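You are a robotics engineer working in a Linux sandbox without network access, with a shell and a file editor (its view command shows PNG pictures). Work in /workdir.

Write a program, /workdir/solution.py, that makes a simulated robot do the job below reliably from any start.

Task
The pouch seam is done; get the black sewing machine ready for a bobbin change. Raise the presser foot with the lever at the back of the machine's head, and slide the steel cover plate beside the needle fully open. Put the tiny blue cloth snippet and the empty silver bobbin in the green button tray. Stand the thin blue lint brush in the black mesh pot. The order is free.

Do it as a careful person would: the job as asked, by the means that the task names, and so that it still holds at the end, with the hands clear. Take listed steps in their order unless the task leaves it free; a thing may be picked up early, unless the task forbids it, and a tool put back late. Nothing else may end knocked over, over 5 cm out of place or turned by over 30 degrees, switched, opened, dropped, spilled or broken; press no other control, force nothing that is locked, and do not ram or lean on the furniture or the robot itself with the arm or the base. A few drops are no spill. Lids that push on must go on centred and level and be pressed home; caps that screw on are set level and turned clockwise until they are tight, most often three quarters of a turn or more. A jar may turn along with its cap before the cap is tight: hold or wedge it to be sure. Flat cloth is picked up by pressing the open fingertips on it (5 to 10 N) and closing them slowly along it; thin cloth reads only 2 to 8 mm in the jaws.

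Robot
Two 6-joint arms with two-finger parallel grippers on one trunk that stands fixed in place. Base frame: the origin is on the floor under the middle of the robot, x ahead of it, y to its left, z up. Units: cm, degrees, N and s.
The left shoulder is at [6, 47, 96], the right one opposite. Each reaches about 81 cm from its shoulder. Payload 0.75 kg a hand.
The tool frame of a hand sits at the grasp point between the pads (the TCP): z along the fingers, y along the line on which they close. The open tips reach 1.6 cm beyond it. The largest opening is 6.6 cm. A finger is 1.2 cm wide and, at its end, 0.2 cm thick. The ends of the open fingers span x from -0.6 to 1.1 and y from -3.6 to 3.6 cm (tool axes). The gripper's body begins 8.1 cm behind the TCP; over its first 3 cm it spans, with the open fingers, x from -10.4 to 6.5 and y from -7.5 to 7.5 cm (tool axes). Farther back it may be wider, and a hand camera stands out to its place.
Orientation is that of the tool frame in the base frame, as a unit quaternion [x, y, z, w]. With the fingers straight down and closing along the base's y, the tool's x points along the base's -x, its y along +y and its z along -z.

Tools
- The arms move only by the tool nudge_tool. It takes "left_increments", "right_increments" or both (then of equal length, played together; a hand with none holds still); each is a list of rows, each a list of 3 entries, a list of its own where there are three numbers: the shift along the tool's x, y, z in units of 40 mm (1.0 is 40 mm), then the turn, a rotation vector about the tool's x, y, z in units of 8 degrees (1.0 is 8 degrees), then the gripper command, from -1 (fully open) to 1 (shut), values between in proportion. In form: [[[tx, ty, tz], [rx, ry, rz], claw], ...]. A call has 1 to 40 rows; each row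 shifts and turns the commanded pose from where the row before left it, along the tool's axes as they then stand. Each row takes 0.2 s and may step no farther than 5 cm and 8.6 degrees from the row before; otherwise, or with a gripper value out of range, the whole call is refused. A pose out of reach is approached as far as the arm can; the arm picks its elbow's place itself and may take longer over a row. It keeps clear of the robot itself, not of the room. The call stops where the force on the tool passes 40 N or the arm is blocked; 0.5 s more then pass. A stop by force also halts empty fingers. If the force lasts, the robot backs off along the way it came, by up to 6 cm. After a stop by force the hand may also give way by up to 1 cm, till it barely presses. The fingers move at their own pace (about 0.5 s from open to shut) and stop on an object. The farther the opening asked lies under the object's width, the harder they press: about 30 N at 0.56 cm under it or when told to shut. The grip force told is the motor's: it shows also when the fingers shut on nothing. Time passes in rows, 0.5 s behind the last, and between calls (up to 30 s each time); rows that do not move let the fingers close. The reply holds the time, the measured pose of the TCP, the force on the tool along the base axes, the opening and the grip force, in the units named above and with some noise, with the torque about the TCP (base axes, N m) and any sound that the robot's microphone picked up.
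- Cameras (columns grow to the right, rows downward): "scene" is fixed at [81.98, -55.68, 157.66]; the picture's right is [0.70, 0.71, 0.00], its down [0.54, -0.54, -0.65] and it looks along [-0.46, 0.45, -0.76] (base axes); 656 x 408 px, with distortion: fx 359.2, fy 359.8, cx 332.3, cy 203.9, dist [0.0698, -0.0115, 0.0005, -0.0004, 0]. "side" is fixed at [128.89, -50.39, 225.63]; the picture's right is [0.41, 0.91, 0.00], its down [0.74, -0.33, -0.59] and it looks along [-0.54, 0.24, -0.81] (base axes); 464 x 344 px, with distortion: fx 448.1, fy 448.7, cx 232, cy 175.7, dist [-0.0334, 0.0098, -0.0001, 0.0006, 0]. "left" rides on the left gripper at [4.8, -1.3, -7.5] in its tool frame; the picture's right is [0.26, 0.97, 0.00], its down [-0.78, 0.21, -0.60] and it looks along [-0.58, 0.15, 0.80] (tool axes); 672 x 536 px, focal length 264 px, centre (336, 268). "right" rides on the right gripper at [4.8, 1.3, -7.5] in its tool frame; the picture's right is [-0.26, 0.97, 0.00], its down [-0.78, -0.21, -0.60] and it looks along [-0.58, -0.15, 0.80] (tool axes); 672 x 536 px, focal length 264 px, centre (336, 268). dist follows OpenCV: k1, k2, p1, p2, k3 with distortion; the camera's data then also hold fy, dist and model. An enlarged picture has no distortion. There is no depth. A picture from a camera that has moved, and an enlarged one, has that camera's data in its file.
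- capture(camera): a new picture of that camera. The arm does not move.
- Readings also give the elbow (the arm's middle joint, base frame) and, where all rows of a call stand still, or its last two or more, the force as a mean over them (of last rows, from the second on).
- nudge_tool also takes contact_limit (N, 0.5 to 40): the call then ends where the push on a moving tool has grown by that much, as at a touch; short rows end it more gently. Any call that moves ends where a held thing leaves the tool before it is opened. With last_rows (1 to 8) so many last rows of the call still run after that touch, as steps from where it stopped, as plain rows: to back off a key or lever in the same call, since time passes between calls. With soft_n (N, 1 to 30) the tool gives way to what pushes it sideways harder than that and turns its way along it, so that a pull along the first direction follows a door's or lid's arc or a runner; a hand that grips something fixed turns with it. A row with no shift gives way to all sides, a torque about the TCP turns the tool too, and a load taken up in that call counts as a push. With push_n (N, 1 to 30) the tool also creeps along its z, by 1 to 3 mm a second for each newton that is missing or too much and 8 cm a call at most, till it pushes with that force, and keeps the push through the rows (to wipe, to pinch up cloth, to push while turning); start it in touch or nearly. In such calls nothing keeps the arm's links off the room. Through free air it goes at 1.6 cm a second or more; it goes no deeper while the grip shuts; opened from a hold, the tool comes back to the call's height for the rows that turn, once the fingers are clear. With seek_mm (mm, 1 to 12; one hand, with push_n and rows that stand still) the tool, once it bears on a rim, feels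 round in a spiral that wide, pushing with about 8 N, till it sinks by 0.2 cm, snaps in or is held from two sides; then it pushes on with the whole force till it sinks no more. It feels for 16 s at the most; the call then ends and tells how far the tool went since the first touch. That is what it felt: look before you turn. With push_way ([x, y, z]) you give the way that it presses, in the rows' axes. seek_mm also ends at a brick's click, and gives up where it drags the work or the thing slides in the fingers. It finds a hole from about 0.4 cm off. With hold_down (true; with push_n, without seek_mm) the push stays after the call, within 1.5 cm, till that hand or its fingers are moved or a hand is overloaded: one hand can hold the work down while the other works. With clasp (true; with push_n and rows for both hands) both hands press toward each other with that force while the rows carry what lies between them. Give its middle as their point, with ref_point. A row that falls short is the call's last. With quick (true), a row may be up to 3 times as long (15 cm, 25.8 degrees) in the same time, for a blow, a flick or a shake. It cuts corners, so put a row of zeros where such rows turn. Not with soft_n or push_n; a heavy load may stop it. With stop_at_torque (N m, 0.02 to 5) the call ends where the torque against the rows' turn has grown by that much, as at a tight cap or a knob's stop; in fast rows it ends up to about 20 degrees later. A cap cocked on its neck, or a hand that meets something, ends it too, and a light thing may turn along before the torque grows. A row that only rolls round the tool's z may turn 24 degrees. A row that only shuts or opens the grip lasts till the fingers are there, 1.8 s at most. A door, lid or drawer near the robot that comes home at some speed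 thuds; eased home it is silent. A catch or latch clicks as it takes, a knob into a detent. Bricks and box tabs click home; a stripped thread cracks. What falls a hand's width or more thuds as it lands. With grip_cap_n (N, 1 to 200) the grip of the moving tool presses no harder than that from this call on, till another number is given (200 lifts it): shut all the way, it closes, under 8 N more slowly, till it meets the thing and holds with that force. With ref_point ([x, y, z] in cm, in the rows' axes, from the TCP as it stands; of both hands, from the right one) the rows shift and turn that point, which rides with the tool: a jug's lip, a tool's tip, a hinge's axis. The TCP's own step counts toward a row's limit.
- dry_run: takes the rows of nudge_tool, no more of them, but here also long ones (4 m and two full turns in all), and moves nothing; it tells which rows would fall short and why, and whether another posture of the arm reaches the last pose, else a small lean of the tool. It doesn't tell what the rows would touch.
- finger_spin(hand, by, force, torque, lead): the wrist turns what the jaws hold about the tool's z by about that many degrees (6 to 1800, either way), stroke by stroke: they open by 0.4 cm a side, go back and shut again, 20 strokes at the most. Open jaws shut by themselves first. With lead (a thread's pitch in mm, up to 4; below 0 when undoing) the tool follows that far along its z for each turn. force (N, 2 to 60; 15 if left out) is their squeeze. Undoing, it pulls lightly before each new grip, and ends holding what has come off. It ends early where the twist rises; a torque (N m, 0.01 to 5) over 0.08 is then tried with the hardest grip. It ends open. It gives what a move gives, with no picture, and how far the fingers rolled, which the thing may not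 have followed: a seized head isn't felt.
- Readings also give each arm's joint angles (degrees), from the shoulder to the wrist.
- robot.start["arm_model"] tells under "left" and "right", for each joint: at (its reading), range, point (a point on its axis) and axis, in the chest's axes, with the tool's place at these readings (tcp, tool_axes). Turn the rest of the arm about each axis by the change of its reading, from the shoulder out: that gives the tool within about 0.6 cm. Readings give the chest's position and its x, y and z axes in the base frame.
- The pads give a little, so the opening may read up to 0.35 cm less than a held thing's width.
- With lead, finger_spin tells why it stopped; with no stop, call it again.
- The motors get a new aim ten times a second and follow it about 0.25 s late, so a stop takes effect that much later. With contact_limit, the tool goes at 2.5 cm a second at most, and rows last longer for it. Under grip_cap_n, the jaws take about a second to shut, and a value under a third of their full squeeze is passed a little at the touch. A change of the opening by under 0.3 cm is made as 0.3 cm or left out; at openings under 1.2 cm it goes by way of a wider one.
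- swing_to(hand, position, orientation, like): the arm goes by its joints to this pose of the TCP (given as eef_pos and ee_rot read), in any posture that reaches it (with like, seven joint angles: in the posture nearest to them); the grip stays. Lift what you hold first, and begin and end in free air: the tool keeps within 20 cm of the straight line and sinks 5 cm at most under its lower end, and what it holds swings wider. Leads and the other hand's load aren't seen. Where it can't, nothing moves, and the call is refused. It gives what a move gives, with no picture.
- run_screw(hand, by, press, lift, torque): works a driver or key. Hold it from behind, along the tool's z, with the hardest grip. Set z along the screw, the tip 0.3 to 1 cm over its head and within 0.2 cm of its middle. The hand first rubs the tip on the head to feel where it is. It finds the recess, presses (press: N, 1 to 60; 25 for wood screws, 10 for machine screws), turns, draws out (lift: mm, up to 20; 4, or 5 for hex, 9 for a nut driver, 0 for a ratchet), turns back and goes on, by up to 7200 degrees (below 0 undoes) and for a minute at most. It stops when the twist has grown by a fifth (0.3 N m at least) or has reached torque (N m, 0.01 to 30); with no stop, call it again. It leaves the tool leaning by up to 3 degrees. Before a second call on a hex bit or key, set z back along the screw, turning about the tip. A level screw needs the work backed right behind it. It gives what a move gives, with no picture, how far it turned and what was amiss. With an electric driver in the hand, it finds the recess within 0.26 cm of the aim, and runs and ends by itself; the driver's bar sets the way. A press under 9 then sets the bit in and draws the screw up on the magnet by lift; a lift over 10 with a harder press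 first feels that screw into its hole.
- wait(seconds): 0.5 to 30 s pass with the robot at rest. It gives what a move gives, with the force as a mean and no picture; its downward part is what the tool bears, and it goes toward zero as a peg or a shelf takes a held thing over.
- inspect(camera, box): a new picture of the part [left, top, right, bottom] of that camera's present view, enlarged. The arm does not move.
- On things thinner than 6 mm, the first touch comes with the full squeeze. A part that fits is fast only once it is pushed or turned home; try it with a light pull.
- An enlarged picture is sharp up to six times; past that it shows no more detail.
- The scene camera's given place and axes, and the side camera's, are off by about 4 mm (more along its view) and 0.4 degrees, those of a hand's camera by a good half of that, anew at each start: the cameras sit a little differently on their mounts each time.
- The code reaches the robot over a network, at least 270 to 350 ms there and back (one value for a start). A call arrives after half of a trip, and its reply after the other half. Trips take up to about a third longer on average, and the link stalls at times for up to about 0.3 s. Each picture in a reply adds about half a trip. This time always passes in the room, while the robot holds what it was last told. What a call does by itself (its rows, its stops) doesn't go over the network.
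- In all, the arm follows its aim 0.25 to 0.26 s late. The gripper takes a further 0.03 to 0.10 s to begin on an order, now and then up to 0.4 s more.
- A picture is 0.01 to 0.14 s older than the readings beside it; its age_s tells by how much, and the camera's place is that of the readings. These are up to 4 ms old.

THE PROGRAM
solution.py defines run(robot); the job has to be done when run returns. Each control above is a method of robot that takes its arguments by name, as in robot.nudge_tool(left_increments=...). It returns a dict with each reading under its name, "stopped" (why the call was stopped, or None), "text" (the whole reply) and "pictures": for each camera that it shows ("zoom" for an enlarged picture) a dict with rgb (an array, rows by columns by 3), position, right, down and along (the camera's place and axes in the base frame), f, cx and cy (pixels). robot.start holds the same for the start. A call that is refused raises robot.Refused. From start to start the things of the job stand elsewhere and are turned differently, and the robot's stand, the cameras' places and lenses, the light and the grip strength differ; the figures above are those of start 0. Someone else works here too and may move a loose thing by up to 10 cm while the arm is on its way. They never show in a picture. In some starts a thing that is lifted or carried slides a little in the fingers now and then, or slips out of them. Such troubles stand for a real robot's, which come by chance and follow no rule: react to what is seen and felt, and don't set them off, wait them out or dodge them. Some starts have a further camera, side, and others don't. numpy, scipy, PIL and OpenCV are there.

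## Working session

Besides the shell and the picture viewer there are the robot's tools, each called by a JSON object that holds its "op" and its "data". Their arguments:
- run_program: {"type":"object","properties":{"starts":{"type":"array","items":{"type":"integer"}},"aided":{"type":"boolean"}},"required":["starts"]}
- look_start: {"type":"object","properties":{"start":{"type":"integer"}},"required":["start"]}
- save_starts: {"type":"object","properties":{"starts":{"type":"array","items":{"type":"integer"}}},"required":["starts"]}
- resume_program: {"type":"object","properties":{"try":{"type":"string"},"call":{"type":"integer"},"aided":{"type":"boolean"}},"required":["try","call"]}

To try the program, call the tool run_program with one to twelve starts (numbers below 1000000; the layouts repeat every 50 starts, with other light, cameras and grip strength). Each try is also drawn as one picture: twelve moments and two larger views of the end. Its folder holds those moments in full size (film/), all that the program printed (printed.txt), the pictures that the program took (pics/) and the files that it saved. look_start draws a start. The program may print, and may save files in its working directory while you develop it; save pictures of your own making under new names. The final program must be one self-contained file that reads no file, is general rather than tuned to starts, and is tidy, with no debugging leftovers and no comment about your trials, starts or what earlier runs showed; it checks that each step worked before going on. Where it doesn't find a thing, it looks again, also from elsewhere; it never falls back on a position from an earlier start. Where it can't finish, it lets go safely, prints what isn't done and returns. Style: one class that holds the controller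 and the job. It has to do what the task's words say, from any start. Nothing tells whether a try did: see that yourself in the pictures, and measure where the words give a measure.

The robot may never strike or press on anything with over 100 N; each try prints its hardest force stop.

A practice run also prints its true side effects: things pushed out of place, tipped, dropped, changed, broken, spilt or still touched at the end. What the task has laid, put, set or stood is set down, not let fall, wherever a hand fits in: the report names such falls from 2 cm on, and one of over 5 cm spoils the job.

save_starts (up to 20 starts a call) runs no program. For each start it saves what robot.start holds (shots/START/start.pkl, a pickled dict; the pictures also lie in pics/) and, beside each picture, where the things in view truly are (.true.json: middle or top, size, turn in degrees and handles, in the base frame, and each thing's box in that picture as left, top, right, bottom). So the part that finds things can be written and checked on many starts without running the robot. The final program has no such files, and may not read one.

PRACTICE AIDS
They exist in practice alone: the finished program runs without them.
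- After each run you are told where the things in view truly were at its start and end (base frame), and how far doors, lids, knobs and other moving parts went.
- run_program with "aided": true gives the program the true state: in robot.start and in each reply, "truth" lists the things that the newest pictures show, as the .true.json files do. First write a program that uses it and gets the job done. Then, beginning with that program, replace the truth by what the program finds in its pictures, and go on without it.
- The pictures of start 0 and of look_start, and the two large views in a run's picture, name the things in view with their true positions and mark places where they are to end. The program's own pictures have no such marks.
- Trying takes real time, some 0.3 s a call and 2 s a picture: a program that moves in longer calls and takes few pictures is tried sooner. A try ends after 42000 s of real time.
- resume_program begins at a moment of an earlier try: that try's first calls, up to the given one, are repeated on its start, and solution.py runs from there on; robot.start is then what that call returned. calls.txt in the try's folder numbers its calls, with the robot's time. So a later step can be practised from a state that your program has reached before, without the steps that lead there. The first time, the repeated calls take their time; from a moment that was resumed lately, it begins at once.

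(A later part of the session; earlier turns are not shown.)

{"op": "run_program", "data": {"starts": [1,5,6,10,18]}}

```text
start 1: the program ran to its end; ended at 97 s after 38 calls; force stops 0; side effects: none; picture: runs/006_start1/film.png
truly, at the start (base frame, cm): presser foot lever middle [34.9, 20.3, 83.9], turned to -0.0 degrees (shut 0.0, open 80.0); slide plate middle [40.0, 15.6, 75.9], slid to 0.0 (shut 0.0, open 5.2); cloth snippet middle [37.2, -2.9, 76.0], its own corners [[37.8, -3.7, 75.8], [37.5, -1.6, 75.8], [36.7, -1.5, 76.0], [36.8, -4.0, 76.2]], 100% lying open; button tray middle [53.8, -1.6, 77.1], turned 140.0 degrees; empty bobbin middle [40.2, -9.1, 76.4], turned 68.0 degrees; lint brush middle [39.9, -15.8, 76.2], turned -24.0 degrees; pen pot middle [37.3, -31.5, 80.7], turned -118.0 degrees; foot pressure screw middle [38.2, 20.4, 95.6], turned to 0.0 degrees (shut -180.0, open 180.0); thread take-up lever middle [40.0, 18.7, 92.0], slid to -0.0 (shut -3.5, open 1.2); thread tension dial middle [38.1, 17.8, 86.1], turned to 0.0 degrees (shut -120.0, open 120.0); needle bar middle [39.6, 20.1, 86.5], slid to 0.77 (shut -0.3, open 2.9); presser foot middle [38.4, 20.0, 81.6], slid to -0.0 (shut 0.0, open 1.0); navy thread spool middle [40.0, 41.8, 96.8], turned 90.0 degrees; bobbin winder lever middle [36.9, 46.2, 95.4], turned to 0.0 degrees (shut 0.0, open 50.0); winder spindle middle [41.2, 45.8, 95.0], turned to 0.0 degrees (shut 0.0, open 360.0); pink bobbin middle [27.1, -25.0, 76.4], turned 90.0 degrees
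truly, at the end (base frame, cm): presser foot lever middle [34.9, 20.3, 83.9], turned to -0.0 degrees (shut 0.0, open 80.0); slide plate middle [40.0, 15.6, 75.9], slid to 0.0 (shut 0.0, open 5.2); cloth snippet middle [37.2, -2.9, 76.0], its own corners [[37.8, -3.7, 75.8], [37.5, -1.6, 75.8], [36.7, -1.5, 76.0], [36.8, -4.0, 76.2]], 100% lying open; button tray middle [53.8, -1.6, 77.1], turned 140.0 degrees; empty bobbin middle [40.2, -9.1, 76.4], turned 68.0 degrees; lint brush middle [39.9, -15.8, 76.2], turned -24.0 degrees; pen pot middle [37.3, -31.5, 80.7], turned -118.0 degrees; foot pressure screw middle [38.2, 20.4, 95.6], turned to 0.0 degrees (shut -180.0, open 180.0); thread take-up lever middle [40.0, 18.7, 92.0], slid to -0.0 (shut -3.5, open 1.2); thread tension dial middle [38.1, 17.8, 86.1], turned to 0.0 degrees (shut -120.0, open 120.0); needle bar middle [39.6, 20.1, 86.5], slid to 0.77 (shut -0.3, open 2.9); navy thread spool middle [40.0, 41.8, 96.8], turned 90.0 degrees; presser foot middle [38.4, 20.0, 81.6], slid to -0.0 (shut 0.0, open 1.0); bobbin winder lever middle [36.9, 46.2, 95.4], turned to 0.0 degrees (shut 0.0, open 50.0); winder spindle middle [41.2, 45.8, 95.0], turned to 0.0 degrees (shut 0.0, open 360.0); hand wheel middle [40.0, 51.9, 90.3], turned to -0.0 degrees (shut 0.0, open 360.0)
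truly, parts that move: presser foot lever turns from 0 (shut) to 80 (open) degrees: -0 at the start, -0 to -0 on the way, -0 at the end; slide plate slides from 0 (shut) to 52 (open) mm: 0 at the start, 0 to 0 on the way, 0 at the end; foot pressure screw turns from -180 (shut) to 180 (open) degrees: 0 at the start, 0 to 0 on the way, 0 at the end; thread take-up lever slides from -35 (shut) to 12 (open) mm: -0 at the start, -0 to -0 on the way, -0 at the end; thread tension dial turns from -120 (shut) to 120 (open) degrees: 0 at the start, 0 to 0 on the way, 0 at the end; needle bar slides from -3 (shut) to 29 (open) mm: 7.7 at the start, 7.7 to 7.7 on the way, 7.7 at the end; presser foot slides from 0 (shut) to 10 (open) mm: -0 at the start, -0 to -0 on the way, -0 at the end; bobbin winder lever turns from 0 (shut) to 50 (open) degrees: 0 at the start, 0 to 0 on the way, 0 at the end
  locate right True 0.78 moved [-0.56  1.32  0.62] 2.36 3.6
  locate right True 0.69 moved [ 0.15 -0.21 -0.16] 0.11 1.6
  locate right True 0.8 moved [ 0.07 -0.02  0.01] 0.14 2.1
  locate right True 0.76 moved [ 0.05 -0.14 -0.1 ] 0.27 1.9
  locate right True 0.68 moved [-0.05 -0.07 -0.13] 0.44 2.9
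  locate right True 0.67 moved [ 0.01 -0.    0.03] 0.06 1.3
  locate right True 0.8 moved [ 0.06  0.03 -0.01] 0.03 1.5
[-0.42  0.39 -0.61  1.64 -1.42 -0.23 -0.01  0.01 -0.02 -0.01 -0.07 -0.06  0.09 -0.01 -0.22  0.06 -0.01 -0.23 -0.63  0.52  0.34]
  locate left True 0.73 moved [-0.03  1.31  0.5 ] 2.22 3.4
  locate left True 0.79 moved [ 0.09  0.01 -0.04] 0.03 1.2
  locate left True 0.73 moved [-0.2  -0.16 -0.03] 0.39 1.5
  locate left True 0.61 moved [-0.13  0.05 -0.04] 0.35 1.7
  locate left True 0.66 moved [0.07 0.05 0.07] 0.02 2.0
[ 0.13 -0.68  0.16 -0.73  0.78  2.23  0.35  0.07 -0.29  0.02  0.01  0.   -0.06 -0.13 -0.04 -0.08  0.16 -0.15  0.07  0.83  0.25]

start 5: the program ran to its end; ended at 95 s after 38 calls; force stops 0; side effects: none; picture: runs/006_start5/film.png
truly, at the start (base frame, cm): presser foot lever middle [34.9, 20.3, 83.9], turned to -0.0 degrees (shut 0.0, open 80.0); slide plate middle [40.0, 15.6, 75.9], slid to 0.0 (shut 0.0, open 5.2); cloth snippet middle [37.2, -2.9, 76.0], its own corners [[37.8, -3.7, 75.8], [37.5, -1.6, 75.8], [36.7, -1.5, 76.0], [36.8, -4.0, 76.2]], 100% lying open; button tray middle [55.2, -17.2, 77.1], turned 71.0 degrees; empty bobbin middle [46.1, -27.4, 76.4], turned 42.0 degrees; lint brush middle [34.4, -11.3, 76.2], turned -95.0 degrees; pen pot middle [55.2, -30.2, 80.7], turned -75.0 degrees; foot pressure screw middle [38.2, 20.4, 95.6], turned to 0.0 degrees (shut -180.0, open 180.0); thread take-up lever middle [40.0, 18.7, 92.0], slid to -0.0 (shut -3.5, open 1.2); thread tension dial middle [38.1, 17.8, 86.1], turned to 0.0 degrees (shut -120.0, open 120.0); needle bar middle [39.6, 20.1, 86.5], slid to 0.77 (shut -0.3, open 2.9); presser foot middle [38.4, 20.0, 81.6], slid to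 -0.0 (shut 0.0, open 1.0); navy thread spool middle [40.0, 41.8, 96.8], turned 90.0 degrees; table leaf middle [42.9, -15.1, 74.9], turned to -0.0 degrees (shut 0.0, open 119.0); pink bobbin middle [34.0, -34.5, 76.4], turned 90.0 degrees; button middle [51.8, -19.1, 76.4], turned -72.0 degrees
truly, at the end (base frame, cm): presser foot lever middle [34.9, 20.3, 83.9], turned to -0.0 degrees (shut 0.0, open 80.0); slide plate middle [40.0, 15.6, 75.9], slid to 0.0 (shut 0.0, open 5.2); cloth snippet middle [37.2, -2.9, 76.0], its own corners [[37.8, -3.7, 75.8], [37.5, -1.6, 75.8], [36.7, -1.5, 76.0], [36.8, -4.0, 76.2]], 100% lying open; button tray middle [55.2, -17.2, 77.1], turned 71.0 degrees; empty bobbin middle [46.1, -27.4, 76.4], turned 42.0 degrees; lint brush middle [34.4, -11.3, 76.2], turned -95.0 degrees; pen pot middle [55.2, -30.2, 80.7], turned -75.0 degrees; foot pressure screw middle [38.2, 20.4, 95.6], turned to 0.0 degrees (shut -180.0, open 180.0); thread tension dial middle [38.1, 17.8, 86.1], turned to 0.0 degrees (shut -120.0, open 120.0); needle bar middle [39.6, 20.1, 86.5], slid to 0.77 (shut -0.3, open 2.9); navy thread spool middle [40.0, 41.8, 96.8], turned 90.0 degrees; presser foot middle [38.4, 20.0, 81.6], slid to -0.0 (shut 0.0, open 1.0); bobbin winder lever middle [36.9, 46.2, 95.4], turned to 0.0 degrees (shut 0.0, open 50.0); winder spindle middle [41.2, 45.8, 95.0], turned to 0.0 degrees (shut 0.0, open 360.0); hand wheel middle [40.0, 51.9, 90.3], turned to -0.0 degrees (shut 0.0, open 360.0); stitch length lever middle [45.2, 45.6, 82.9], turned to 22.0 degrees (shut 30.0, open -28.0)
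truly, parts that move: presser foot lever turns from 0 (shut) to 80 (open) degrees: -0 at the start, -0 to -0 on the way, -0 at the end; slide plate slides from 0 (shut) to 52 (open) mm: 0 at the start, 0 to 0 on the way, 0 at the end; foot pressure screw turns from -180 (shut) to 180 (open) degrees: 0 at the start, 0 to 0 on the way, 0 at the end; thread take-up lever slides from -35 (shut) to 12 (open) mm: -0 at the start, -0 to -0 on the way, -0 at the end; thread tension dial turns from -120 (shut) to 120 (open) degrees: 0 at the start, 0 to 0 on the way, 0 at the end; needle bar slides from -3 (shut) to 29 (open) mm: 7.7 at the start, 7.7 to 7.7 on the way, 7.7 at the end; presser foot slides from 0 (shut) to 10 (open) mm: -0 at the start, -0 to -0 on the way, -0 at the end; table leaf turns from 0 (shut) to 119 (open) degrees: -0 at the start, -0 to -0 on the way, -0 at the end
  locate right True 0.68 moved [ 0.99 -0.14 -0.28] 2.67 4.3
  locate right True 0.65 moved [0.1  0.13 0.28] 0.05 1.4
  locate right True 0.68 moved [ 0.12  0.01 -0.  ] 0.05 1.8
  locate right True 0.69 moved [0.03 0.04 0.1 ] 0.06 2.2
  locate right True 0.64 moved [0.01 0.13 0.03] 0.42 2.0
  locate right True 0.53 moved [-0.01 -0.01  0.03] 0.03 1.5
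  locate right True 0.75 moved [-0.   -0.01  0.01] 0.02 1.3
[-0.55  0.29 -0.23  0.29  2.4  -2.05 -0.05 -0.06 -0.06 -0.02  0.02  0.01 -0.02 -0.17  0.04  0.07 -0.12  0.06  1.51  0.57 -0.05]
  locate left True 0.66 moved [ 1.   -0.92 -0.25] 5.14 4.4
  locate left True 0.74 moved [ 0.11 -0.02 -0.  ] 0.07 1.6
  locate left True 0.72 moved [-0.12 -0.07  0.05] 0.3 1.5
  locate left True 0.61 moved [ 0.05 -0.02 -0.06] 0.18 1.1
  locate left True 0.57 moved [0.02 0.01 0.03] 0.07 1.7
[ 1.78  0.34 -0.31 -4.33 -2.92  1.51  0.01 -0.14  0.01  0.05  0.03  0.02 -0.08 -0.05 -0.07  0.07  0.01 -0.14  0.4   0.07 -0.3 ]

start 6: the program ran to its end; ended at 98 s after 38 calls; force stops 0; side effects: none; picture: runs/006_start6/film.png
truly, at the start (base frame, cm): presser foot lever middle [34.9, 20.3, 83.9], turned to -0.0 degrees (shut 0.0, open 80.0); slide plate middle [40.0, 15.6, 75.9], slid to 0.0 (shut 0.0, open 5.2); cloth snippet middle [37.2, -2.9, 76.0], its own corners [[37.8, -3.7, 75.8], [37.5, -1.6, 75.8], [36.7, -1.5, 76.0], [36.8, -4.0, 76.2]], 100% lying open; button tray middle [53.9, -0.5, 77.2], turned -57.0 degrees; empty bobbin middle [53.3, -20.1, 76.4], turned -167.0 degrees; lint brush middle [55.3, -9.8, 76.2], turned 1.0 degrees; pen pot middle [55.1, -31.6, 80.7], turned 48.0 degrees; foot pressure screw middle [38.2, 20.4, 95.6], turned to 0.0 degrees (shut -180.0, open 180.0); thread take-up lever middle [40.0, 18.7, 92.0], slid to -0.0 (shut -3.5, open 1.2); thread tension dial middle [38.1, 17.8, 86.1], turned to 0.0 degrees (shut -120.0, open 120.0); needle bar middle [39.6, 20.1, 86.5], slid to 0.77 (shut -0.3, open 2.9); presser foot middle [38.4, 20.0, 81.6], slid to -0.0 (shut 0.0, open 1.0); navy thread spool middle [40.0, 41.8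, 96.8], turned 90.0 degrees; bobbin winder lever middle [36.9, 46.2, 95.4], turned to 0.0 degrees (shut 0.0, open 50.0); winder spindle middle [41.2, 45.8, 95.0], turned to 0.0 degrees (shut 0.0, open 360.0); table leaf middle [42.9, -15.1, 74.9], turned to -0.0 degrees (shut 0.0, open 119.0)
truly, at the end (base frame, cm): presser foot lever middle [34.9, 20.3, 83.9], turned to -0.0 degrees (shut 0.0, open 80.0); slide plate middle [40.0, 15.6, 75.9], slid to 0.0 (shut 0.0, open 5.2); cloth snippet middle [37.2, -2.9, 76.0], its own corners [[37.8, -3.7, 75.8], [37.5, -1.6, 75.8], [36.7, -1.5, 76.0], [36.8, -4.0, 76.2]], 100% lying open; button tray middle [53.9, -0.5, 77.2], turned -57.0 degrees; empty bobbin middle [53.3, -20.1, 76.4], turned -167.0 degrees; lint brush middle [55.3, -9.8, 76.2], turned 1.0 degrees; pen pot middle [55.1, -31.6, 80.7], turned 48.0 degrees; foot pressure screw middle [38.2, 20.4, 95.6], turned to 0.0 degrees (shut -180.0, open 180.0); thread take-up lever middle [40.0, 18.7, 92.0], slid to -0.0 (shut -3.5, open 1.2); needle bar middle [39.6, 20.1, 86.5], slid to 0.77 (shut -0.3, open 2.9); thread tension dial middle [38.1, 17.8, 86.1], turned to 0.0 degrees (shut -120.0, open 120.0); navy thread spool middle [40.0, 41.8, 96.8], turned 90.0 degrees; presser foot middle [38.4, 20.0, 81.6], slid to -0.0 (shut 0.0, open 1.0); bobbin winder lever middle [36.9, 46.2, 95.4], turned to 0.0 degrees (shut 0.0, open 50.0); winder spindle middle [41.2, 45.8, 95.0], turned to 0.0 degrees (shut 0.0, open 360.0); hand wheel middle [40.0, 51.9, 90.3], turned to -0.0 degrees (shut 0.0, open 360.0)
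truly, parts that move: presser foot lever turns from 0 (shut) to 80 (open) degrees: -0 at the start, -0 to -0 on the way, -0 at the end; slide plate slides from 0 (shut) to 52 (open) mm: 0 at the start, 0 to 0 on the way, 0 at the end; foot pressure screw turns from -180 (shut) to 180 (open) degrees: 0 at the start, 0 to 0 on the way, 0 at the end; thread take-up lever slides from -35 (shut) to 12 (open) mm: -0 at the start, -0 to -0 on the way, -0 at the end; thread tension dial turns from -120 (shut) to 120 (open) degrees: 0 at the start, 0 to 0 on the way, 0 at the end; needle bar slides from -3 (shut) to 29 (open) mm: 7.7 at the start, 7.7 to 7.7 on the way, 7.7 at the end; presser foot slides from 0 (shut) to 10 (open) mm: -0 at the start, -0 to -0 on the way, -0 at the end; bobbin winder lever turns from 0 (shut) to 50 (open) degrees: 0 at the start, 0 to 0 on the way, 0 at the end
  locate right True 0.76 moved [0.21 0.2  0.31] 2.28 3.9
  locate right True 0.76 moved [-0.   -0.05  0.06] 0.14 1.3
  locate right True 0.8 moved [-0.06 -0.07 -0.02] 0.04 2.1
  locate right True 0.78 moved [ 0.02 -0.03 -0.15] 0.09 2.1
  locate right True 0.77 moved [0.03 0.03 0.03] 0.13 2.2
  locate right True 0.69 moved [ 0.01  0.01 -0.02] 0.05 1.3
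  locate right True 0.81 moved [ 0.    0.01 -0.01] 0.03 1.4
[-0.98 -0.04 -0.15  2.14 -0.06 -0.77  0.1   0.16 -0.12 -0.14  0.01 -0.01  0.09  0.12 -0.11  0.15  0.    0.01  0.23  0.06  0.23]
  locate left True 0.7 moved [-0.   -0.83 -0.38] 5.43 3.9
  locate left True 0.75 moved [ 0.03  0.13 -0.03] 0.1 1.7
  locate left True 0.77 moved [0.12 0.01 0.1 ] 0.17 2.0
  locate left True 0.72 moved [0.   0.03 0.08] 0.1 1.1
  locate left True 0.64 moved [ 0.04 -0.01  0.05] 0.04 1.8
[-0.53  0.16 -0.02  2.3  -2.45 -4.54 -0.06 -0.05  0.05  0.02 -0.03  0.01 -0.09 -0.1   0.17 -0.03 -0.13 -0.01 -0.05  0.22 -0.14]

start 10: the program ran to its end; ended at 99 s after 40 calls; force stops 0; side effects: none; picture: runs/006_start10/film.png
truly, at the start (base frame, cm): presser foot lever middle [34.9, 25.3, 83.9], turned to -0.0 degrees (shut 0.0, open 80.0); slide plate middle [40.0, 20.6, 75.9], slid to 0.0 (shut 0.0, open 5.2); cloth snippet middle [37.2, 2.1, 76.0], its own corners [[37.8, 1.3, 75.8], [37.5, 3.4, 75.8], [36.7, 3.5, 76.0], [36.8, 1.0, 76.2]], 100% lying open; button tray middle [49.4, 6.8, 77.1], turned -149.0 degrees; empty bobbin middle [51.2, -4.1, 76.4], turned 168.0 degrees; lint brush middle [36.3, -16.6, 76.2], turned -103.0 degrees; pen pot middle [48.2, -27.8, 80.7], turned -47.0 degrees; foot pressure screw middle [38.2, 25.4, 95.6], turned to 0.0 degrees (shut -180.0, open 180.0); thread take-up lever middle [40.0, 23.7, 92.0], slid to -0.0 (shut -3.5, open 1.2); thread tension dial middle [38.1, 22.8, 86.1], turned to 0.0 degrees (shut -120.0, open 120.0); needle bar middle [39.6, 25.1, 86.5], slid to 0.77 (shut -0.3, open 2.9); presser foot middle [38.4, 25.0, 81.6], slid to -0.0 (shut 0.0, open 1.0); navy thread spool middle [40.0, 46.8,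 96.8], turned 90.0 degrees; button middle [46.1, 8.2, 76.4], turned -80.0 degrees; button middle [48.6, 9.6, 76.4], turned -117.0 degrees; button middle [50.6, 10.9, 76.5], turned -154.0 degrees
truly, at the end (base frame, cm): presser foot lever middle [34.9, 25.3, 83.9], turned to -0.0 degrees (shut 0.0, open 80.0); slide plate middle [40.0, 20.6, 75.9], slid to 0.0 (shut 0.0, open 5.2); cloth snippet middle [37.2, 2.1, 76.0], its own corners [[37.8, 1.3, 75.8], [37.5, 3.4, 75.8], [36.7, 3.5, 76.0], [36.8, 1.0, 76.2]], 100% lying open; button tray middle [49.4, 6.8, 77.1], turned -149.0 degrees; empty bobbin middle [51.2, -4.1, 76.4], turned 168.0 degrees; lint brush middle [36.3, -16.6, 76.2], turned -103.0 degrees; pen pot middle [48.2, -27.8, 80.7], turned -47.0 degrees; foot pressure screw middle [38.2, 25.4, 95.6], turned to 0.0 degrees (shut -180.0, open 180.0); thread take-up lever middle [40.0, 23.7, 92.0], slid to -0.0 (shut -3.5, open 1.2); thread tension dial middle [38.1, 22.8, 86.1], turned to 0.0 degrees (shut -120.0, open 120.0); needle bar middle [39.6, 25.1, 86.5], slid to 0.77 (shut -0.3, open 2.9); presser foot middle [38.4, 25.0, 81.6], slid to -0.0 (shut 0.0, open 1.0); navy thread spool middle [40.0, 46.8, 96.8], turned 90.0 degrees; bobbin winder lever middle [36.9, 51.2, 95.4], turned to 0.0 degrees (shut 0.0, open 50.0); winder spindle middle [41.2, 50.8, 95.0], turned to 0.0 degrees (shut 0.0, open 360.0); button middle [46.1, 8.2, 76.4], turned -80.0 degrees
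truly, parts that move: presser foot lever turns from 0 (shut) to 80 (open) degrees: -0 at the start, -0 to -0 on the way, -0 at the end; slide plate slides from 0 (shut) to 52 (open) mm: 0 at the start, 0 to 0 on the way, 0 at the end; foot pressure screw turns from -180 (shut) to 180 (open) degrees: 0 at the start, 0 to 0 on the way, 0 at the end; thread take-up lever slides from -35 (shut) to 12 (open) mm: -0 at the start, -0 to -0 on the way, -0 at the end; thread tension dial turns from -120 (shut) to 120 (open) degrees: 0 at the start, 0 to 0 on the way, 0 at the end; needle bar slides from -3 (shut) to 29 (open) mm: 7.7 at the start, 7.7 to 7.7 on the way, 7.7 at the end; presser foot slides from 0 (shut) to 10 (open) mm: -0 at the start, -0 to -0 on the way, -0 at the end; hand crank turns from 0 (shut) to 360 (open) degrees: -0 at the start, -0 to -0 on the way, -0 at the end
  locate right True 0.54 moved [-0.1   0.17  0.12] 0.93 2.2
  locate right True 0.55 moved [-0.27  0.05 -0.07] 0.13 1.4
  locate right True 0.7 moved [0.03 0.16 0.  ] 0.06 1.4
  locate right True 0.69 moved [ 0.03 -0.01 -0.04] 0.09 1.5
  locate right True 0.5 moved [ 0.04 -0.01  0.04] 0.12 1.9
  locate right True 0.58 moved [-0.01 -0.    0.02] 0.09 0.5
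  locate right True 0.7 moved [ 0.   -0.    0.02] 0.04 2.1
[ 0.48 -0.01 -0.09 -0.23 -0.54 -0.04  0.12  0.09 -0.1  -0.17  0.01  0.03 -0.27  0.14  0.13 -0.07 -0.13 -0.05 -0.24  0.08  0.15]
  locate left True 0.74 moved [-0.96 -0.26  0.1 ] 2.45 2.1
  locate left True 0.77 moved [ 0.12  0.22 -0.06] 0.11 1.5
  locate left True 0.75 moved [0.13 0.13 0.01] 0.33 1.7
  locate left True 0.75 moved [-0.02 -0.05  0.13] 0.05 1.2
  locate left True 0.59 moved [0.06 0.   0.06] 0.06 1.5
[-0.65 -0.03  0.08  1.75 -0.98  0.78 -0.01 -0.08  0.06 -0.01 -0.1  -0.05 -0.22 -0.08 -0.   -0.04 -0.13  0.1  -0.84  0.29  0.13]

start 18: the program ran to its end; ended at 96 s after 38 calls; force stops 0; side effects: none; picture: runs/006_start18/film.png
truly, at the start (base frame, cm): presser foot lever middle [39.9, 20.3, 83.9], turned to -0.0 degrees (shut 0.0, open 80.0); slide plate middle [45.0, 15.6, 75.9], slid to 0.0 (shut 0.0, open 5.2); cloth snippet middle [42.2, -2.9, 76.0], its own corners [[42.8, -3.7, 75.8], [42.5, -1.6, 75.8], [41.7, -1.5, 76.0], [41.8, -4.0, 76.2]], 100% lying open; button tray middle [61.4, -7.9, 77.1], turned -19.0 degrees; empty bobbin middle [59.2, -16.8, 76.4], turned -17.0 degrees; lint brush middle [37.3, -11.7, 76.2], turned 36.0 degrees; pen pot middle [56.7, -25.7, 80.7], turned -79.0 degrees; foot pressure screw middle [43.2, 20.4, 95.6], turned to 0.0 degrees (shut -180.0, open 180.0); thread take-up lever middle [45.0, 18.7, 92.0], slid to -0.0 (shut -3.5, open 1.2); thread tension dial middle [43.1, 17.8, 86.1], turned to 0.0 degrees (shut -120.0, open 120.0); needle bar middle [44.6, 20.1, 86.5], slid to 0.77 (shut -0.3, open 2.9); presser foot middle [43.4, 20.0, 81.6], slid to -0.0 (shut 0.0, open 1.0); navy thread spool middle [45.0,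 41.8, 96.8], turned 90.0 degrees; pink bobbin middle [39.0, -28.4, 76.4], turned 90.0 degrees; table leaf middle [47.9, -15.1, 74.9], turned to -0.0 degrees (shut 0.0, open 119.0); bobbin winder lever middle [41.9, 46.2, 95.4], turned to 0.0 degrees (shut 0.0, open 50.0)
truly, at the end (base frame, cm): presser foot lever middle [39.9, 20.3, 83.9], turned to -0.0 degrees (shut 0.0, open 80.0); slide plate middle [45.0, 15.6, 75.9], slid to 0.0 (shut 0.0, open 5.2); cloth snippet middle [42.2, -2.9, 76.0], its own corners [[42.8, -3.7, 75.8], [42.5, -1.6, 75.8], [41.7, -1.5, 76.0], [41.8, -4.0, 76.2]], 100% lying open; button tray middle [61.4, -7.9, 77.1], turned -19.0 degrees; empty bobbin middle [59.2, -16.8, 76.4], turned -17.0 degrees; lint brush middle [37.3, -11.7, 76.2], turned 36.0 degrees; pen pot middle [56.7, -25.7, 80.7], turned -79.0 degrees; foot pressure screw middle [43.2, 20.4, 95.6], turned to 0.0 degrees (shut -180.0, open 180.0); thread tension dial middle [43.1, 17.8, 86.1], turned to 0.0 degrees (shut -120.0, open 120.0); needle bar middle [44.6, 20.1, 86.5], slid to 0.77 (shut -0.3, open 2.9); navy thread spool middle [45.0, 41.8, 96.8], turned 90.0 degrees; presser foot middle [43.4, 20.0, 81.6], slid to -0.0 (shut 0.0, open 1.0); bobbin winder lever middle [41.9, 46.2, 95.4], turned to 0.0 degrees (shut 0.0, open 50.0); winder spindle middle [46.2, 45.8, 95.0], turned to 0.0 degrees (shut 0.0, open 360.0); hand wheel middle [45.0, 51.9, 90.3], turned to -0.0 degrees (shut 0.0, open 360.0); stitch length lever middle [50.2, 45.6, 82.9], turned to 22.0 degrees (shut 30.0, open -28.0)
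truly, parts that move: presser foot lever turns from 0 (shut) to 80 (open) degrees: -0 at the start, -0 to -0 on the way, -0 at the end; slide plate slides from 0 (shut) to 52 (open) mm: 0 at the start, 0 to 0 on the way, 0 at the end; foot pressure screw turns from -180 (shut) to 180 (open) degrees: 0 at the start, 0 to 0 on the way, 0 at the end; thread take-up lever slides from -35 (shut) to 12 (open) mm: -0 at the start, -0 to -0 on the way, -0 at the end; thread tension dial turns from -120 (shut) to 120 (open) degrees: 0 at the start, 0 to 0 on the way, 0 at the end; needle bar slides from -3 (shut) to 29 (open) mm: 7.7 at the start, 7.7 to 7.7 on the way, 7.7 at the end; presser foot slides from 0 (shut) to 10 (open) mm: -0 at the start, -0 to -0 on the way, -0 at the end; table leaf turns from 0 (shut) to 119 (open) degrees: -0 at the start, -0 to -0 on the way, -0 at the end
  locate right True 0.65 moved [0.1  0.82 0.28] 2.02 2.6
  locate right True 0.68 moved [0.24 0.01 0.15] 0.27 1.3
  locate right True 0.54 moved [ 0.11 -0.1  -0.06] 0.08 1.4
  locate right True 0.68 moved [-0.04  0.   -0.09] 0.06 1.2
  locate right True 0.63 moved [-0.01  0.05  0.04] 0.15 1.4
  locate right True 0.63 moved [ 0.   -0.02  0.03] 0.06 1.2
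  locate right True 0.74 moved [ 0.03  0.01 -0.05] 0.05 0.9
[-0.24  0.23  0.12  1.38  0.43  0.98 -0.21 -0.1   0.08 -0.12  0.21  0.13  0.13 -0.19 -0.28 -0.02 -0.06  0.03  0.8   0.57  0.23]
  locate left True 0.59 moved [-0.12  0.47  0.24] 0.87 2.5
  locate left True 0.65 moved [ 0.28  0.1  -0.04] 0.13 2.9
  locate left True 0.67 moved [-0.02 -0.05 -0.05] 0.05 2.0
  locate left True 0.58 moved [-0.04 -0.02  0.09] 0.08 1.6
  locate left True 0.49 moved [0.04 0.04 0.12] 0.09 1.7
[-0.21 -0.17 -0.3  -0.27 -0.36 -0.84  0.33  0.03 -0.16  0.04 -0.09 -0.04 -0.21 -0.19 -0.04  0.09 -0.02 -0.06 -0.15  0.63  0.2 ]
```

```bash
cd /workdir; ls; cat src/0_head.py src/a_core.py
```

```text
__pycache__
build.sh
camerr.py
dev.py
devjob.py
job.py
mont.py
pics
rect.py
reg.py
runs
shots
show.py
solution.py
src
start0
summ.py
t1.py
t2.py
t3.py
t4.py
v
"""Gets the sewing machine ready for a bobbin change and tidies the table leaf beside it."""

import math
from types import SimpleNamespace

import cv2
import numpy as np
from scipy.optimize import least_squares
from scipy.spatial.transform import Rotation

# Lengths are in cm, angles in degrees.
TOP = 75.8
WORK_AREA = np.array([[22.0, -48.0], [76.0, 46.0]])
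FULL_OPENING = 6.6

# Expected size of an arm's errors: six joint offsets, three sags, then turn and shift of the
# hand camera on its mount, and of the map against the base.
ERROR_SPREAD = np.array([2, 2, 2, 4, 4, 4] + [0.6] * 3 + [0.25] * 6 + [0.35] * 3 + [0.7] * 3)


class BobbinChange:
    def __init__(self, robot):
        self.robot = robot
        self.reading = robot.start
        self.arms = {hand: self.make_arm(hand) for hand in ("left", "right")}
        self.left, self.right = self.arms["left"], self.arms["right"]
        self.grid = self.make_grid(WORK_AREA[0] - 4, WORK_AREA[1] + 4, 0.1)
        self.map_detail = self.map_valid = None

    # ------------------------------------------------------------ geometry

    @staticmethod
    def pose(place, axes=None):
        matrix = np.eye(4)
        matrix[:3, 3] = place
        if axes is not None:
            matrix[:3, :3] = axes
        return matrix

    @staticmethod
    def turn(axis, degrees):
        i, j = {"x": (1, 2), "y": (2, 0), "z": (0, 1)}[axis]
        c, s = math.cos(math.radians(degrees)), math.sin(math.radians(degrees))
        matrix = np.eye(3)
        matrix[i, i], matrix[i, j], matrix[j, i], matrix[j, j] = c, -s, s, c
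        return matrix

    @staticmethod
    def carry(pose, points):
        return np.asarray(points, float) @ pose[:3, :3].T + pose[:3, 3]

    @staticmethod
    def heading(vector):
        return math.degrees(math.atan2(vector[1], vector[0]))

    def shifted(self, pose, shift):
        return self.pose(pose[:3, 3] + shift, pose[:3, :3])

    def pointing(self, heading, lean=0.0, roll=0.0):
        """Tool axes: fingers leaning from straight down toward a heading, rolled about their own line."""
        return self.turn("z", heading) @ self.turn("y", 180 - lean) @ self.turn("z", roll)

    # ---------------------------------------------------------- kinematics

    def make_arm(self, hand):
        start = self.robot.start
        model = start["arm_model"][hand]
        point = np.array(model["point"])
        upper = point[3] - point[1]
        tool = self.pose(np.add(start["chest position"], model["tcp"]), np.array(model["tool_axes"]).T)
        return SimpleNamespace(
            name=hand, side=np.sign(model["axis"][0][2]),
            shoulder=point[1] + start["chest position"],
            upper=np.linalg.norm(upper), fore=np.linalg.norm(point[5] - point[3]),
            palm=np.linalg.norm(model["tcp"] - point[5]),
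            crank=math.degrees(math.atan2(math.hypot(*upper[:2]), upper[2])) - model["at"][1],
            limits=np.delete(model["range"], 2, axis=0),
            mount=np.linalg.inv(tool) @ self.stated_pose(start["pictures"][hand]),
            errors=np.zeros(len(ERROR_SPREAD)), fixes=[],
            opening=min(start[hand + "_gripper_width"], FULL_OPENING))

    def links(self, arm, joints):
        """Elbow, wrist and tool pose at these joint angles."""
        waist, shoulder, elbow, twist, pitch, roll = joints
        base = self.turn("z", arm.side * waist)
        bend = arm.shoulder + arm.upper * (base @ self.turn("y", shoulder + arm.crank))[:, 2]
        fore = base @ self.turn("y", shoulder + elbow)
        wrist = bend + arm.fore * fore[:, 2]
        axes = fore @ self.turn("z", arm.side * twist) @ self.turn("y", pitch) @ self.turn("z", arm.side * roll)
        return bend, wrist, self.pose(wrist + arm.palm * axes[:, 2], axes)

    def joints(self, arm, pose):
        """Joint angles for a tool pose, elbow up and wrist bent forward."""
        way = pose[:3, 3] - arm.palm * pose[:3, 2] - arm.shoulder
        span = min(np.linalg.norm(way), arm.upper + arm.fore - 1e-6)
        inner = [math.degrees(math.acos(min(1.0, (a * a + span * span - b * b) / (2 * a * span))))
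                 for a, b in ((arm.upper, arm.fore), (arm.fore, arm.upper))]
        slope = math.degrees(math.atan2(math.hypot(*way[:2]), way[2]))
        waist, shoulder = self.heading(way), slope - inner[0] - arm.crank
        rest = (self.turn("z", waist) @ self.turn("y", slope + inner[1])).T @ pose[:3, :3]
        return np.array([arm.side * waist, shoulder, slope + inner[1] - shoulder,
                         arm.side * self.heading(rest[:2, 2]),
                         math.degrees(math.acos(np.clip(rest[2, 2], -1, 1))),
                         arm.side * self.heading([-rest[2, 0], rest[2, 1]])])

    def joint_errors(self, arm, joints, errors):
        """Offsets of the joints, and their sag under the arm's weight."""
        _, shoulder, elbow, twist, pitch, _ = np.radians(joints)
        wrist = np.sin(shoulder + elbow) * np.cos(pitch) + np.cos(shoulder + elbow) * np.sin(pitch) * np.cos(twist)
        fore = np.sin(shoulder + elbow) + wrist / 3
        upper = np.sin(shoulder + math.radians(arm.crank)) + fore
        return errors[:6] + [0, errors[6] * upper / 2, errors[7] * fore, 0, errors[8] * wrist, 0]

    def small_pose(self, six):
        return self.pose(six[3:], Rotation.from_rotvec(six[:3], degrees=True).as_matrix())

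    def map_offset(self, errors):
        middle = self.pose([*WORK_AREA.mean(axis=0), TOP])
        return middle @ self.small_pose(errors[15:21]) @ np.linalg.inv(middle)

    def true_pose(self, arm, read, errors=None):
        """Where the tool lies on the map when the motors read this pose."""
        errors = arm.errors if errors is None else errors
        joints = self.joints(arm, read)
        return self.map_offset(errors) @ self.links(arm, joints + self.joint_errors(arm, joints, errors))[2]

    def motor_joints(self, arm, pose):
        """Motor angles that bring the tool to this pose on the map."""
        joints = self.joints(arm, np.linalg.inv(self.map_offset(arm.errors)) @ pose)
        return joints - self.joint_errors(arm, joints, arm.errors)

    def read_pose(self, arm):
        return self.pose(self.reading[arm.name + "_eef_pos"],
                         Rotation.from_quat(self.reading[arm.name + "_ee_rot"]).as_matrix())

    def where(self, arm):
        return self.true_pose(arm, self.read_pose(arm))

    def width(self, arm):
        return self.reading[arm.name + "_gripper_width"]

    # -------------------------------------------------------------- motion

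    def rows(self, arm, path, step):
        """Rows that lead from the present reading through a list of motor poses."""
        rows, here = [], self.read_pose(arm)
        claw = float(np.clip(1 - 2 * arm.opening / FULL_OPENING, -1, 1))
        for goal in path:
            shift = goal[:3, 3] - here[:3, 3]
            spin = Rotation.from_matrix(here[:3, :3].T @ goal[:3, :3]).as_rotvec(degrees=True)
            count = max(1, math.ceil(np.linalg.norm(shift) / step), math.ceil(np.linalg.norm(spin) / 8))
            for i in range(count):
                axes = here[:3, :3] @ Rotation.from_rotvec(spin * i / count, degrees=True).as_matrix()
                rows.append([(axes.T @ shift / count / 4).tolist(), (spin / count / 8).tolist(), claw])
            here = goal
        return rows

    def send(self, arm, rows, **options):
        """Plays rows; False if the robot stopped them."""
        for first in range(0, len(rows), 40):
            self.reading = self.robot.nudge_tool(**{arm.name + "_increments": rows[first:first + 40]}, **options)
            if self.reading["stopped"]:
                return False
        return True

    def glide(self, arm, *poses, step=1.5, **options):
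        """Moves in straight lines through poses on the map."""
        path = [self.links(arm, self.motor_joints(arm, pose))[2] for pose in poses]
        return self.send(arm, self.rows(arm, path, step), **options)

    def settle(self, arm, pose, within=0.1, step=1.0, tries=5):
        """Moves to a pose, and corrects what friction and sag leave."""
        for _ in range(tries):
            self.glide(arm, pose, step=step)
            if np.linalg.norm(self.where(arm)[:3, 3] - pose[:3, 3]) < within:
                return True
        return np.linalg.norm(self.where(arm)[:3, 3] - pose[:3, 3]) < 4 * within

    def swing(self, arm, *postures):
        """Moves through motor postures, evenly in the joints."""
        here, path = self.joints(arm, self.read_pose(arm)), []
        for goal in postures:
            travel = np.linalg.norm(self.links(arm, goal)[2][:3, 3] - self.links(arm, here)[2][:3, 3])
            count = max(1, math.ceil(np.abs(goal - here).max() / 6), math.ceil(travel / 3))
            path += [self.links(arm, here + (goal - here) * (i + 1) / count)[2] for i in range(count)]
            here = goal
        return self.send(arm, self.rows(arm, path, 4.0))

    def jaws(self, arm, opening, **options):
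        arm.opening = opening
        self.send(arm, self.rows(arm, [self.read_pose(arm)], 1.0), **options)
        return self.width(arm)
```

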